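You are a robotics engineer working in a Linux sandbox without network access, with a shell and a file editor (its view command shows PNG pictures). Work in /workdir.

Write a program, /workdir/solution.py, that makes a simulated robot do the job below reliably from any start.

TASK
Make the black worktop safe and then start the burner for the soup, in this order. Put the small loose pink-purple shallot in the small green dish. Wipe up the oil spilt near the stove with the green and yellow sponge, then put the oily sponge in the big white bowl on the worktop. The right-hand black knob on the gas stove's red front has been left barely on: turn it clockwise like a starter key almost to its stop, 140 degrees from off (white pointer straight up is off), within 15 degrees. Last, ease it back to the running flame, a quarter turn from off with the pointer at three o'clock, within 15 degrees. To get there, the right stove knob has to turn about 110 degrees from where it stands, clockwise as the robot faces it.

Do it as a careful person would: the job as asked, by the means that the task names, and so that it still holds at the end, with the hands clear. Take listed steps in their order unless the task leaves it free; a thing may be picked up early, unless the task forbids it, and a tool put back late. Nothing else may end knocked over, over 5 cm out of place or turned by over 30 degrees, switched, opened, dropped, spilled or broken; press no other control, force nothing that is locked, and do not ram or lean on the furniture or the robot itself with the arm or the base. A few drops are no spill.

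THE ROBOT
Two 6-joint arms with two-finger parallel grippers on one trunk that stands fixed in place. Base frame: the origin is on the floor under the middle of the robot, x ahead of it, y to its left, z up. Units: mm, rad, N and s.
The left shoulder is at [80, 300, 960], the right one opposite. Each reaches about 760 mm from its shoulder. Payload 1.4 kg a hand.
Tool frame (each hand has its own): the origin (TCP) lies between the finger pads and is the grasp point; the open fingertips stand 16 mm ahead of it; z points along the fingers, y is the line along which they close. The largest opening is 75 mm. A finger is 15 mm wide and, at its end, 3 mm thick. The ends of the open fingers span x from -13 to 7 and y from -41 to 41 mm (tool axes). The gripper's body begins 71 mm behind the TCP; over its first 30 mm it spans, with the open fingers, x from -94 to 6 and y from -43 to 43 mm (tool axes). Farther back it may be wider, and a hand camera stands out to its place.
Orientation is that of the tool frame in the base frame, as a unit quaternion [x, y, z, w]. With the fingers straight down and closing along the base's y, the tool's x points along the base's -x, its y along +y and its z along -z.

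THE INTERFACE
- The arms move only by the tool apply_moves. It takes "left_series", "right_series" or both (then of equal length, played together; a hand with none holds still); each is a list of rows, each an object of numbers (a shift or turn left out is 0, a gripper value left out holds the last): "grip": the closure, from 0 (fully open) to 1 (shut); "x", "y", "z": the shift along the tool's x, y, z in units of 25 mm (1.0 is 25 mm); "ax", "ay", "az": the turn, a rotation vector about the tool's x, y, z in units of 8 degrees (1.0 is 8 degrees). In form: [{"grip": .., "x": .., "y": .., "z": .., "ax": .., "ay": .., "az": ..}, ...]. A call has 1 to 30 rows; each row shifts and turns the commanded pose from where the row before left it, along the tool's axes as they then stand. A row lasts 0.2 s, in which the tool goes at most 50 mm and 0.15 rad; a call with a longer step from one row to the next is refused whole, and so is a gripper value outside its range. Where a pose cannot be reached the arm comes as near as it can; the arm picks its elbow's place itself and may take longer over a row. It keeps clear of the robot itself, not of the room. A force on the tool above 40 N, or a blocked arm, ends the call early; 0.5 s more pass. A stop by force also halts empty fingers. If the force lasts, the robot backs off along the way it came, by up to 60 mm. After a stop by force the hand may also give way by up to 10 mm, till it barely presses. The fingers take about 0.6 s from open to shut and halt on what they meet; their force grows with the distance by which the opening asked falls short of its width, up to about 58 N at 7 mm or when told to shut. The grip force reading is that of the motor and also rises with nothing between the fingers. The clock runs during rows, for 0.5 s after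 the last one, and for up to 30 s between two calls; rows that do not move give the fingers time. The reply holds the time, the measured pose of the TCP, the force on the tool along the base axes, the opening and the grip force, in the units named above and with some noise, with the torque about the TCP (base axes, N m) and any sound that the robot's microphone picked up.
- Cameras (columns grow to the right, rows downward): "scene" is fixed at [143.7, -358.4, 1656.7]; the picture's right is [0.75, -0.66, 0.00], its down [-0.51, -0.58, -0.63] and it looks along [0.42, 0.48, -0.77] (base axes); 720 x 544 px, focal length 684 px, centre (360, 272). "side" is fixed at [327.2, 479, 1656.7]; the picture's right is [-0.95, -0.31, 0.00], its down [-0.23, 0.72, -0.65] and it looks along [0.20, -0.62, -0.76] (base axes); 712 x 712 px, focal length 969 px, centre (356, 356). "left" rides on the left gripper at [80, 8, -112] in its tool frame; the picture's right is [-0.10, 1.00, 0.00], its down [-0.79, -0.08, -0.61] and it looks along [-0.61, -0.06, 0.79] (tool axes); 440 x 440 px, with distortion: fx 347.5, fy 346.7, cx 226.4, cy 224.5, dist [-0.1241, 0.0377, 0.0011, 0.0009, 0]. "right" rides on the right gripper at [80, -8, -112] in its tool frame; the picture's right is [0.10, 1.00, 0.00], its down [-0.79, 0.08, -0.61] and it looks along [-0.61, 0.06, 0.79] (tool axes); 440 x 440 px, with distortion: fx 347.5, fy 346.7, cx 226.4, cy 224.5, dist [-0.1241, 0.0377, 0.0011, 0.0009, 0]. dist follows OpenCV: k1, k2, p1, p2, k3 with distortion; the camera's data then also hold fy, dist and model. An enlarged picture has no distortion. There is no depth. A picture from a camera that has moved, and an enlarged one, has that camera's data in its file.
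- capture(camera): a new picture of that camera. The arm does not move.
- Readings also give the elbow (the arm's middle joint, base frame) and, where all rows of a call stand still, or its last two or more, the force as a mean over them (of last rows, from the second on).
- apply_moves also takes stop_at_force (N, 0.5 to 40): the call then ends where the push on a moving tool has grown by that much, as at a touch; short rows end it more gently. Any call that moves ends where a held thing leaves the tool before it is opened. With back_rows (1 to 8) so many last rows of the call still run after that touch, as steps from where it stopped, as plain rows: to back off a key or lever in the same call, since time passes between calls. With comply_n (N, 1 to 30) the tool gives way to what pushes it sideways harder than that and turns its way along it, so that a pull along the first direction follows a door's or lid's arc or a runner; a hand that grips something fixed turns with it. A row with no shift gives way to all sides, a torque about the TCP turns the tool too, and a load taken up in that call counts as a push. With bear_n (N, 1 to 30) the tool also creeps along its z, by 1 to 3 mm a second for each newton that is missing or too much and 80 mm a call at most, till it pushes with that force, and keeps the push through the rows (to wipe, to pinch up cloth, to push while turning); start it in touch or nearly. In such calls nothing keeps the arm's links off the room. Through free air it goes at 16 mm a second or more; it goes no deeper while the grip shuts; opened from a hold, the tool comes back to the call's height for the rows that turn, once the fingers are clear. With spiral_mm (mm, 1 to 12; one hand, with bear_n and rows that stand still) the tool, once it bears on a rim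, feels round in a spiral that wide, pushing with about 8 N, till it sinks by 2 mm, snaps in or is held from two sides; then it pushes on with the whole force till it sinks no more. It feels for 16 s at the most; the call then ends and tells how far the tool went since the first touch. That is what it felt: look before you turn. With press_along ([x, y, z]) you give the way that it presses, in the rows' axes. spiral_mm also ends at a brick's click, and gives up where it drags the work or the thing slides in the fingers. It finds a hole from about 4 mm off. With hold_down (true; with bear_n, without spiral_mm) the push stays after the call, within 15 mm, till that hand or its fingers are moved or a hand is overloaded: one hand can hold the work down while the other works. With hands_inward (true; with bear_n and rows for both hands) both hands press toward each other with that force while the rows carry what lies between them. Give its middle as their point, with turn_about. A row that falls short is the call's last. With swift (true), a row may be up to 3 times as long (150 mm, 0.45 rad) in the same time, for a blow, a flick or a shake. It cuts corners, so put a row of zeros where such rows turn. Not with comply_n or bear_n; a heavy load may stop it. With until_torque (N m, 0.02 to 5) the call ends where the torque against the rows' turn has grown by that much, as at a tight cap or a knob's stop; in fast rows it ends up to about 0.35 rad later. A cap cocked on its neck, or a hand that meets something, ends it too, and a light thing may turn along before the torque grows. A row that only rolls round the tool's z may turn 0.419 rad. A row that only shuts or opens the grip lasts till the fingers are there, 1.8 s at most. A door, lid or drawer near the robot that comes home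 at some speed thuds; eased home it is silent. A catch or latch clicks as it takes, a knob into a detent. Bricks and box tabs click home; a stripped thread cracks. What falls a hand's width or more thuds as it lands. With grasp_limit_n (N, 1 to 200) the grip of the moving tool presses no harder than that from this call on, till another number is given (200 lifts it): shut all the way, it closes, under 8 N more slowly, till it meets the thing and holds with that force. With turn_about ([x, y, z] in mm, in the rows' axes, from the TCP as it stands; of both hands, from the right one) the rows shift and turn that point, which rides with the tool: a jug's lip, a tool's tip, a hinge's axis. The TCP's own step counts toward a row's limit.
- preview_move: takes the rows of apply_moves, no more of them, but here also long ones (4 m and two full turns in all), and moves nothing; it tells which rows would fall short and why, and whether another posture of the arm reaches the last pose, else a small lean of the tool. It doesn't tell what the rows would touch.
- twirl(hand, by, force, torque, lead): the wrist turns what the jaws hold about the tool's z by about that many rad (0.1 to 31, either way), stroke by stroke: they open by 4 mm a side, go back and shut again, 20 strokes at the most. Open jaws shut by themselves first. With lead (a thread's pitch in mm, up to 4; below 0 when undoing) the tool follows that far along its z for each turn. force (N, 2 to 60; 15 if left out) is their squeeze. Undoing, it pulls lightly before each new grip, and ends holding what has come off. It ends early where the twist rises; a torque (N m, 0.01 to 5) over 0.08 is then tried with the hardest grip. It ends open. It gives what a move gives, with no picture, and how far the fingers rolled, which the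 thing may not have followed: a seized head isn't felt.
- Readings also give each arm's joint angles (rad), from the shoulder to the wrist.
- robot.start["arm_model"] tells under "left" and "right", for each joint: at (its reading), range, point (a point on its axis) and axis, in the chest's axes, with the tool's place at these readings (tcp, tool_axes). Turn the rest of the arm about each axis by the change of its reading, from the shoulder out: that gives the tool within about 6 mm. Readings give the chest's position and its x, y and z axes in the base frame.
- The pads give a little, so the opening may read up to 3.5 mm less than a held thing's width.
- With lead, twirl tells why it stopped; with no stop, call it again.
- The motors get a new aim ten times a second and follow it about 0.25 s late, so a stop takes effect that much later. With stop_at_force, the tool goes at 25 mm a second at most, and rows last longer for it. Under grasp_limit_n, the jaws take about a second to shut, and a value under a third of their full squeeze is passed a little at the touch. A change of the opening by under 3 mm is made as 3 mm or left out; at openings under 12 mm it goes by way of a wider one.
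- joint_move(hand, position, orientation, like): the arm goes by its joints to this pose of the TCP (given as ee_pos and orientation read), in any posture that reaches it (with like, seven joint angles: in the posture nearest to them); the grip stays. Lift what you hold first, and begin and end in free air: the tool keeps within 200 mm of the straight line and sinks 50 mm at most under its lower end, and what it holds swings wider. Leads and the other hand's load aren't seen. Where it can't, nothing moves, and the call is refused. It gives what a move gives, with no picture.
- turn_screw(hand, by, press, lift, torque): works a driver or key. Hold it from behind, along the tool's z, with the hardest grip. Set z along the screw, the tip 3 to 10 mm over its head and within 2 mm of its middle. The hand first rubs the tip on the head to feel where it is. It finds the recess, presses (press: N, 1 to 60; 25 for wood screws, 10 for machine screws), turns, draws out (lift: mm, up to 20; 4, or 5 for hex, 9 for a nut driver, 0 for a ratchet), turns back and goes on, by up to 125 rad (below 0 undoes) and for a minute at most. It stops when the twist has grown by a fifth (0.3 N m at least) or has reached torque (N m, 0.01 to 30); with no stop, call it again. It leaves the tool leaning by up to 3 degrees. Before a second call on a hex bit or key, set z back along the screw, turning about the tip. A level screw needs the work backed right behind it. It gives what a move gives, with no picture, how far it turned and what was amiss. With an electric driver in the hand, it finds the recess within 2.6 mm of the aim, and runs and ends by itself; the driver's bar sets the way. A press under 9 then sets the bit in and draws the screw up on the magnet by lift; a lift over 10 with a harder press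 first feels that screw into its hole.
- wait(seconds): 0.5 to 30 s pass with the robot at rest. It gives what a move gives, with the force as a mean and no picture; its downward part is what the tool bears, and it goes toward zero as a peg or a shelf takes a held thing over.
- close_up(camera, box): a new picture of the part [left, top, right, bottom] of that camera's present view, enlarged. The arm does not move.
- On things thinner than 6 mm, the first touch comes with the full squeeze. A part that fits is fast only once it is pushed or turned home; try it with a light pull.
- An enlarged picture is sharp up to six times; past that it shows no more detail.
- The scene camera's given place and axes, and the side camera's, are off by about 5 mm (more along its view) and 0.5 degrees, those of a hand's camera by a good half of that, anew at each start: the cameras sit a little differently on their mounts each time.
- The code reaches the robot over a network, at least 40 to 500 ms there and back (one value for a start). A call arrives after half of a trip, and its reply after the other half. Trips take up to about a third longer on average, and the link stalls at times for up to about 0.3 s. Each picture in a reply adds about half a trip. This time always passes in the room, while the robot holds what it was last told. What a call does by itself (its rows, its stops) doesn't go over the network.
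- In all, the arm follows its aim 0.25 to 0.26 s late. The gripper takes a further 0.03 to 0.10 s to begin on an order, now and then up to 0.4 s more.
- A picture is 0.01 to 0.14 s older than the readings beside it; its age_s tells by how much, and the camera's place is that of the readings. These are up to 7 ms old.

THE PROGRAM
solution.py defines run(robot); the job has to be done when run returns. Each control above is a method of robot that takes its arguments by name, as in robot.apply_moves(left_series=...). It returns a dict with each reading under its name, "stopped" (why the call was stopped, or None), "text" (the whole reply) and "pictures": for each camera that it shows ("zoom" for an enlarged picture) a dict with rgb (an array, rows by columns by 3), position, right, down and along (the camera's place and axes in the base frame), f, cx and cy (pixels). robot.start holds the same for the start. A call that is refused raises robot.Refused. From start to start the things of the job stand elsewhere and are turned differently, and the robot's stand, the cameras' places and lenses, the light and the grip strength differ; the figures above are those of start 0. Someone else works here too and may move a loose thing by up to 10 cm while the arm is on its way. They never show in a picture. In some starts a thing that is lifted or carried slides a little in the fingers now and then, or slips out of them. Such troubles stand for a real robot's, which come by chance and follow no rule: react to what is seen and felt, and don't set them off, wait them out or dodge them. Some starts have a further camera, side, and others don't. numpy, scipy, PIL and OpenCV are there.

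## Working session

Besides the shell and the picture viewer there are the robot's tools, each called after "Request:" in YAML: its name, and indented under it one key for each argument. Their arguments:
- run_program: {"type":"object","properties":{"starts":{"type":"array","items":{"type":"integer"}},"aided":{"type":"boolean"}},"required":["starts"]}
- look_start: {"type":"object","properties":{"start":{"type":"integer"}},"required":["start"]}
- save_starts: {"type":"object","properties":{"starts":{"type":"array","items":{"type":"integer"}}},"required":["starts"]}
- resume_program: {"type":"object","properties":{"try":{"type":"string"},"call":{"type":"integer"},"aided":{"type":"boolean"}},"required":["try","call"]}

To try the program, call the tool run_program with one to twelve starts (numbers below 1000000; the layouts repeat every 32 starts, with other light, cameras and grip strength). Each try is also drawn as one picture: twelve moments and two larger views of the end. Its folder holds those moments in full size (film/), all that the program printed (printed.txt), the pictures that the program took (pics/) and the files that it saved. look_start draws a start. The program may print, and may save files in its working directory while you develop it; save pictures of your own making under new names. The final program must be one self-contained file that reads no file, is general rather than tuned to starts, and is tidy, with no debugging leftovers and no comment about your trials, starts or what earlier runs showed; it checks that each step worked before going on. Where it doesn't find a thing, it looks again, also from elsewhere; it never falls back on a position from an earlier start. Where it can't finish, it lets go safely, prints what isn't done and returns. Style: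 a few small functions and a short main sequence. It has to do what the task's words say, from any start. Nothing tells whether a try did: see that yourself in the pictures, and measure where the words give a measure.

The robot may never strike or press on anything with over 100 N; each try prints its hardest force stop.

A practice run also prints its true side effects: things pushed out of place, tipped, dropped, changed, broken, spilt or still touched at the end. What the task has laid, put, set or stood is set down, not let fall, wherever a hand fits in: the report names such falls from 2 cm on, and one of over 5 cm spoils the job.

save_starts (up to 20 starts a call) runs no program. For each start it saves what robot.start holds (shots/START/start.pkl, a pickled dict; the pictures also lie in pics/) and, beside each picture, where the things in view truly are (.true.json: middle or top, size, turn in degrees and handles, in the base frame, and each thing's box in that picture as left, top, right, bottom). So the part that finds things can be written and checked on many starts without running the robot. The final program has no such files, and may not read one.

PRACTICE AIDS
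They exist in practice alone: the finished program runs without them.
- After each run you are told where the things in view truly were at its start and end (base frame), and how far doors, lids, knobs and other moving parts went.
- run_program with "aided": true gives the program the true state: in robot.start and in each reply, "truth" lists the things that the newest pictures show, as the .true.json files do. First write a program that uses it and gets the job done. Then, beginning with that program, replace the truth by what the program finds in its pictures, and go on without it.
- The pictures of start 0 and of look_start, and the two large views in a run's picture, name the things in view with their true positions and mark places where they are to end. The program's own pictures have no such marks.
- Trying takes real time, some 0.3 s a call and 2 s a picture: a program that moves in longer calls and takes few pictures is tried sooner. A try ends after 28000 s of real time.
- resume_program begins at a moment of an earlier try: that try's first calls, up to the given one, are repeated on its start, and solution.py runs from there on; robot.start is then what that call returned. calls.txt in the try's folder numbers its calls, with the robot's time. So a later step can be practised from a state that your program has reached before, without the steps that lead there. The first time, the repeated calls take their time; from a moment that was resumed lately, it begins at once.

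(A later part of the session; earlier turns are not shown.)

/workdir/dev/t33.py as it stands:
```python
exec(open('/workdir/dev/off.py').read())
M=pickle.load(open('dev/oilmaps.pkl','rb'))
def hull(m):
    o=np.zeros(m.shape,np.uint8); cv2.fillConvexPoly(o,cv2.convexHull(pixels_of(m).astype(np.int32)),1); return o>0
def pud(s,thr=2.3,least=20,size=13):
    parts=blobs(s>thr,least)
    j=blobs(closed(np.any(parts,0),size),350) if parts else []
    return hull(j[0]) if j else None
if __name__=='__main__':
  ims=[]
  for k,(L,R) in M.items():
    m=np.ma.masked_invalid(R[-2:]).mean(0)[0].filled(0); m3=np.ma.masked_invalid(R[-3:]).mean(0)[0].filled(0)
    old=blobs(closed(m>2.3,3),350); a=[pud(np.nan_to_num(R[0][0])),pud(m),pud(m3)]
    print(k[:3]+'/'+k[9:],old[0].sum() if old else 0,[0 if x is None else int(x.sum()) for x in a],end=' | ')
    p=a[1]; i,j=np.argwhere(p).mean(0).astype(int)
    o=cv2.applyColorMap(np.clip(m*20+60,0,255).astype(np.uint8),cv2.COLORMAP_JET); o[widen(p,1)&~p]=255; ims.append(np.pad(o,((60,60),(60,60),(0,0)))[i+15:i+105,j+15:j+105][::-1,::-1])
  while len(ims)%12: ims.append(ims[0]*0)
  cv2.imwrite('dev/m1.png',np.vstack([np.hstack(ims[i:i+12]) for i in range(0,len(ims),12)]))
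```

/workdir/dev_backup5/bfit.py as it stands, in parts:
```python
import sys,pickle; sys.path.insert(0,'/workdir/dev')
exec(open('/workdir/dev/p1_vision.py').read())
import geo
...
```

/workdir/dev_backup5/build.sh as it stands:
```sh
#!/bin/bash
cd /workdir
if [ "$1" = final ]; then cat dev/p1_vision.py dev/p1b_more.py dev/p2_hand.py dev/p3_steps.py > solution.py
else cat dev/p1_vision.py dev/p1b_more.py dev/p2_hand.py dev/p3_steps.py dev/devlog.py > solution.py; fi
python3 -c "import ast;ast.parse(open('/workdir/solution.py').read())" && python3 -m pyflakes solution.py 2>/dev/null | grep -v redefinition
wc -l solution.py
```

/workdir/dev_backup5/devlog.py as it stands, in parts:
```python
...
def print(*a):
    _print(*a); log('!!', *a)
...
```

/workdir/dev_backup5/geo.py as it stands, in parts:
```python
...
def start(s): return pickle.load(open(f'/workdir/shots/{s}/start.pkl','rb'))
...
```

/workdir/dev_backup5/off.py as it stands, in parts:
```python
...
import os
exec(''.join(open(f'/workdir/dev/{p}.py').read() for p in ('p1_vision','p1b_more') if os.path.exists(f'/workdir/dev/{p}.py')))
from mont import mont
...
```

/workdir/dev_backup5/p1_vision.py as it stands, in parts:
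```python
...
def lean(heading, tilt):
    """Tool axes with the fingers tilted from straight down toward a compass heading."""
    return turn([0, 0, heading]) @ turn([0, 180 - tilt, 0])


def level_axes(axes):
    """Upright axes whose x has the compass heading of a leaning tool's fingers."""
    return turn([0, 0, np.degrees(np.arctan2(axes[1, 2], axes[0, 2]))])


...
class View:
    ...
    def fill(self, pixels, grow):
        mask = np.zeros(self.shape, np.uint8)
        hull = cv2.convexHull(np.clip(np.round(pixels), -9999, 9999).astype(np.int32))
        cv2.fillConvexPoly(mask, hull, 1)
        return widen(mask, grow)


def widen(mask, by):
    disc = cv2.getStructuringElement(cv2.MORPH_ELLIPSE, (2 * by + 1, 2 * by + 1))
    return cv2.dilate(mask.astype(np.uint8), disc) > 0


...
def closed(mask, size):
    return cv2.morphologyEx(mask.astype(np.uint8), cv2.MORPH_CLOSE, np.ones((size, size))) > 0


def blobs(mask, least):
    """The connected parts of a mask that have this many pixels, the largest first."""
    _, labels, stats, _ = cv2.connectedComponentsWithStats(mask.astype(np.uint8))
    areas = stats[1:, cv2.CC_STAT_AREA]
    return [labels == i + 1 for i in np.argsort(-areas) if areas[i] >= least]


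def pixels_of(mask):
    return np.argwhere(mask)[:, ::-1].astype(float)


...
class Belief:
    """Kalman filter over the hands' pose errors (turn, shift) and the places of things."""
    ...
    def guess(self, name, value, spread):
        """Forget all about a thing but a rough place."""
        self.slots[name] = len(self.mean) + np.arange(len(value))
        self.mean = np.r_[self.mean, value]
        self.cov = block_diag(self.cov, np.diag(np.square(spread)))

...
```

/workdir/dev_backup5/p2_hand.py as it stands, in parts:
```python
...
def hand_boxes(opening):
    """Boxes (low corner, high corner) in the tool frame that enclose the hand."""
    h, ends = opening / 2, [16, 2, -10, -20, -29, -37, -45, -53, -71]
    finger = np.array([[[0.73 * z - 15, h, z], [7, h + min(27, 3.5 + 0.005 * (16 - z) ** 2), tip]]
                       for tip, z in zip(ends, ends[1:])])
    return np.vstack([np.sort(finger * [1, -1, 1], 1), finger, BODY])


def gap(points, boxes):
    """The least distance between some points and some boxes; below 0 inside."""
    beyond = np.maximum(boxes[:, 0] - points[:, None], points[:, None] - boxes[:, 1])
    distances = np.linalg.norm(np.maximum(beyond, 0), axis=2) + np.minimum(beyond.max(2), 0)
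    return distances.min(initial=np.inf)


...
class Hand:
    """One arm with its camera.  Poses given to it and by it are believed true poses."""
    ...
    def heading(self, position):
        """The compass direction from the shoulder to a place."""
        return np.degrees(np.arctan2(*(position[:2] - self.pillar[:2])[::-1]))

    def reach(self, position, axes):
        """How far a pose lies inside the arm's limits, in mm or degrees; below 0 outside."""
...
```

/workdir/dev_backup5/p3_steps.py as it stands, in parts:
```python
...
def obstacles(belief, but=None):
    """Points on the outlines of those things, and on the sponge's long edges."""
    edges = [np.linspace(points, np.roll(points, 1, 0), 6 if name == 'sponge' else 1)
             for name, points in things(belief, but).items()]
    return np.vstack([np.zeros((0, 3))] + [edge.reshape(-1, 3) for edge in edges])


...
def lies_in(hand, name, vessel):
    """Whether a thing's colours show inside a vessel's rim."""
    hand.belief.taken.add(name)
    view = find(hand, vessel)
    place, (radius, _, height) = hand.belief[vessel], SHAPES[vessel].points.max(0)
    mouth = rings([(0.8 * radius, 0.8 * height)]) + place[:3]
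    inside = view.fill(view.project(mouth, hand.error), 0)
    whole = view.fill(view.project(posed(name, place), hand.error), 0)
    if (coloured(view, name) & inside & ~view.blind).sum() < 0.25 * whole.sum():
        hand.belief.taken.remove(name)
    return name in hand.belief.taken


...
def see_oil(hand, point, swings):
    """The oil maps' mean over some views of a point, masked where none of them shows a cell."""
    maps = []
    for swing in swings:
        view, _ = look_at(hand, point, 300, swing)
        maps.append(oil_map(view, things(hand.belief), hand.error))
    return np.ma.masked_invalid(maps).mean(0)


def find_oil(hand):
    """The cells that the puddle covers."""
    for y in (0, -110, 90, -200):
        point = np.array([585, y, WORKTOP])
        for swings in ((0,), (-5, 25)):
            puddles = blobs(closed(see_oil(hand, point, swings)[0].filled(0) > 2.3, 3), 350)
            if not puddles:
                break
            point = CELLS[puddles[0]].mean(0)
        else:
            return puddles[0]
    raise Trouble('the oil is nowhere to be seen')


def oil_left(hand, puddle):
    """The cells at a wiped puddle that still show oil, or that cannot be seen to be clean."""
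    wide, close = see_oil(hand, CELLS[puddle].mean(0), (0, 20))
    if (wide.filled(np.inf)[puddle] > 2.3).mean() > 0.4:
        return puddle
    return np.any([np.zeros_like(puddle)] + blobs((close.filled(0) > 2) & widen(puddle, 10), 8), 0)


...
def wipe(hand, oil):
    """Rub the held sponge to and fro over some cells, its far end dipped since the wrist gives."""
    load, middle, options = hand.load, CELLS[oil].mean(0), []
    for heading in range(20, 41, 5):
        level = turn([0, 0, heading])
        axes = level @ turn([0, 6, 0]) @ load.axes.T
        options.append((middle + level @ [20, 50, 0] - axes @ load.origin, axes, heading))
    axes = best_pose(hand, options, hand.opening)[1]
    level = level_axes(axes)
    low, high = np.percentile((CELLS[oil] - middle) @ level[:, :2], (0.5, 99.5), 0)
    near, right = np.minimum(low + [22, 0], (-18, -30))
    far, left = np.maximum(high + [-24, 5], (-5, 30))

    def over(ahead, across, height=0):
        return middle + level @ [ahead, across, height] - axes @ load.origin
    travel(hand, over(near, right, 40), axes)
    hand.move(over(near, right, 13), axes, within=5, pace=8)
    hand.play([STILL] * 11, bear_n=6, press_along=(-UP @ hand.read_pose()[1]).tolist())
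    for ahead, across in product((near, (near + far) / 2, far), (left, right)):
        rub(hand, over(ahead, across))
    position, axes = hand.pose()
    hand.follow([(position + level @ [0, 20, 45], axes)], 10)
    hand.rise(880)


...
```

View /workdir/dev/m1.png

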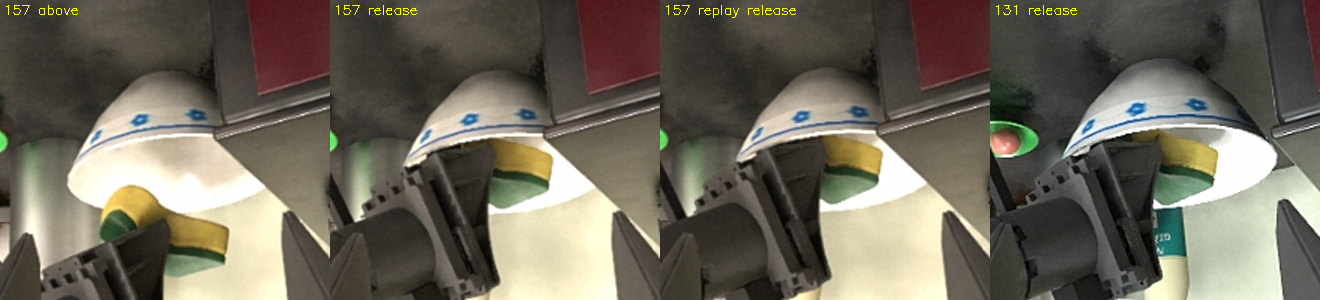

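```bash
cd /workdir && cat > dev/t37.py <<'E'
import sys; sys.path.insert(0,'/workdir/dev'); import geo
exec(''.join(open(f'/workdir/dev/{p}.py').read() for p in ('p1_vision','p1b_more','p2_hand','p3_steps')))
st=geo.start(0); B=Belief(); h=Hand(SimpleNamespace(start=st),'right',B); print(h.pillar)
for bowl in ((720,-50),(752,-25),(770,-50),(770,-100)):
    B.guess('bowl',np.r_[bowl,820,0.],(1,1,1,1)); pts=obstacles(B); place=B['bowl'][:3]
    for back in (20,30):
        g=lean(0,50); origin=np.array([back,0,-23.])@g; out=[]
        for tilt in range(47,72,3):
            best=None
            for ahead in range(-28,15,4):
                for height in range(20,70,2):
                    ax=lean(h.heading(place),tilt); p=place+level_axes(ax)@[ahead,0,height]-ax@origin
                    if gap((pts-p)@ax,hand_boxes(70))>2:
                        r=h.reach(p,ax)
                        if r>4 and (best is None or height<best[0]): best=(height,ahead,int(r))
                        break
            out.append(f'{tilt}:{best}' if best else '')
        print(bowl,back,' '.join(out).replace(', ',','))
E
python3 dev/t37.py; grep -h -A1 '^> close_in bowl' runs/01[346]_start*/log.txt | grep best | awk '{print $(NF-7),$(NF-5),$(NF-3),$(NF-1), $4}' | sort -n -k2 | tr '\n' ';'
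```

```text
[  60.  -300.2  960.1]
(720, -50) 20  50:(48,-20,7) 53:(46,-8,9) 56:(42,8,6) 59:(46,12,13) 62:(50,12,23) 65:(56,12,32) 68:(60,12,41) 71:(66,4,57)
(720, -50) 30 47:(52,-24,6) 50:(48,-8,5) 53:(46,4,7) 56:(48,12,11) 59:(54,8,25) 62:(58,8,36) 65:(62,8,45) 68:(66,12,50) 
(752, -25) 20     59:(60,-24,7) 62:(60,-12,7) 65:(60,-4,9) 68:(62,4,11) 71:(66,4,19)
(752, -25) 30    56:(64,-24,5) 59:(62,-16,9) 62:(62,-4,8) 65:(62,8,7) 68:(66,12,12) 
(770, -50) 20      62:(64,-24,10) 65:(62,-12,9) 68:(64,-4,10) 71:(66,8,7)
(770, -50) 30     59:(66,-24,8) 62:(64,-8,4) 65:(64,0,6) 68:(66,8,8) 
(770, -100) 20    56:(60,-28,6) 59:(58,-16,7) 62:(56,-4,6) 65:(58,8,4) 68:(60,12,10) 71:(66,4,26)
(770, -100) 30    56:(58,-16,5) 59:(58,-4,5) 62:(58,8,4) 65:(60,12,10) 68:(66,12,19) 
17 53 17 5 -101.8;17 53 18 3 -103.3;21 56 15 0 874.9];21 56 18 1 879.8];21 56 19 0 878.3];22 56 14 1 876.9];18 59 16 1 889.3];18 59 18 1 889.7];20 59 16 2 890.9];20 59 24 1 889.5];21 59 15 1 883.1];21 59 15 3 883.6];21 59 17 2 882.8];24 59 17 0 888.8];15 65 17 2 -111.;16 65 20 3 -110.3;19 65 15 1 895.4];22 65 15 1 897.5];22 65 17 1 897.8];22 65 18 4 897.1];24 65 18 2 895.9];25 65 22 4 898.;25 68 16 1 900.9];
```

```bash
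cd /workdir && cat > dev/sub.py <<'E'
def sub(path, pairs):
    s=open(path).read()
    for a,b in pairs:
        assert s.count(a)==1,(path,a)
        s=s.replace(a,b)
    open(path,'w').write(s)
E
python3 - <<'E'
exec(open('dev/sub.py').read())
sub('dev/p1_vision.py',[
("""        mask = np.zeros(self.shape, np.uint8)
        hull = cv2.convexHull(np.clip(np.round(pixels), -9999, 9999).astype(np.int32))
        cv2.fillConvexPoly(mask, hull, 1)
        return widen(mask, grow)

""","""        return widen(filled_hull(pixels, self.shape), grow)


def filled_hull(pixels, shape):
    hull = cv2.convexHull(np.clip(np.round(pixels), -9999, 9999).astype(np.int32))
    return cv2.fillConvexPoly(np.zeros(shape, np.uint8), hull, 1) > 0

"""),
("""def pixels_of(mask):
""","""def without_specks(mask, least):
    return np.any([np.zeros_like(mask)] + blobs(mask, least), 0)


def pixels_of(mask):
"""),
])
sub('dev/p3_steps.py',[
(""".sum() < 0.25 * whole.sum():""",""".sum() < 0.12 * whole.sum():"""),
('''    """The oil maps' mean over some views of a point, masked where none of them shows a cell."""
''','''    """Both kinds of oil map for each of some views of a point, masked where a cell is unseen."""
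'''),
("""    return np.ma.masked_invalid(maps).mean(0)
""","""    return np.ma.masked_invalid(maps).swapaxes(0, 1)
"""),
('''    """The cells that the puddle covers."""
''','''    """The cells that the puddle covers.  Glare may cut it into bands, so these are joined."""
'''),
("""            puddles = blobs(closed(see_oil(hand, point, swings)[0].filled(0) > 2.3, 3), 350)
""","""            oily = see_oil(hand, point, swings)[0].mean(0).filled(0) > 2.3
            puddles = blobs(closed(without_specks(oily, 20), 13), 350)
"""),
("""            return puddles[0]
""","""            return filled_hull(pixels_of(puddles[0]), oily.shape)
"""),
('''    """The cells at a wiped puddle that still show oil, or that cannot be seen to be clean."""
''','''    """The cells at a wiped puddle that show oil in two views, or all if it is not seen clean."""
'''),
("""    if (wide.filled(np.inf)[puddle] > 2.3).mean() > 0.4:
        return puddle
    return np.any([np.zeros_like(puddle)] + blobs((close.filled(0) > 2) & widen(puddle, 10), 8), 0)
""","""    if (wide.mean(0).filled(np.inf)[puddle] > 2.3).mean() > 0.55:
        return puddle
    one, two = close.filled(0) > 3
    return without_specks((one & widen(two, 9) | two & widen(one, 9)) & widen(puddle, 17), 5)
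"""),
("low + [22, 0]","low + [18, 0]"),
])
E
cat > dev/t35.py <<'E'
__name__='x'; exec(open('/workdir/dev/t33.py').read())
for k,(L,R) in M.items():
    if k[:3]=='011' or k=='012_start40': continue
    p=pud(np.ma.masked_invalid(R[-2:]).mean(0)[0].filled(0))
    for a in range(0,len(L)-1,2):
        one,two=[np.nan_to_num(m[1])>3 for m in L[a:a+2]]
        r=without_specks((one & widen(two, 9) | two & widen(one, 9)) & widen(p, 17), 5).sum()
        if r: print(k[:3]+'/'+k[9:],a,r,end=' | ')
E
python3 dev/t35.py; echo; dev/build.sh final; awk 'length>100' solution.py; python3 dev/mock.py 0,3 | grep calls;  python3 dev/mock.py 2 slip=3 | tail -4
```

```text
015/128 0 12 | 015/130 0 105 | 015/138 0 10 | 015/143 0 20 | 014/127 0 47 | 016/130 0 61 | 016/148 0 11 | 
1184 solution.py
0 calls 72 pics 33 t 120 cpu 7 oil 0 knob 139 92
3 calls 69 pics 33 t 116 cpu 6 oil 0 knob 139 91
  mock: drop shallot fall 13
  mock: sponge in bowl off [-5.  3.]
  mock: drop sponge fall 37
2 calls 79 pics 39 t 136 cpu 8 oil 0 knob 138 89
```

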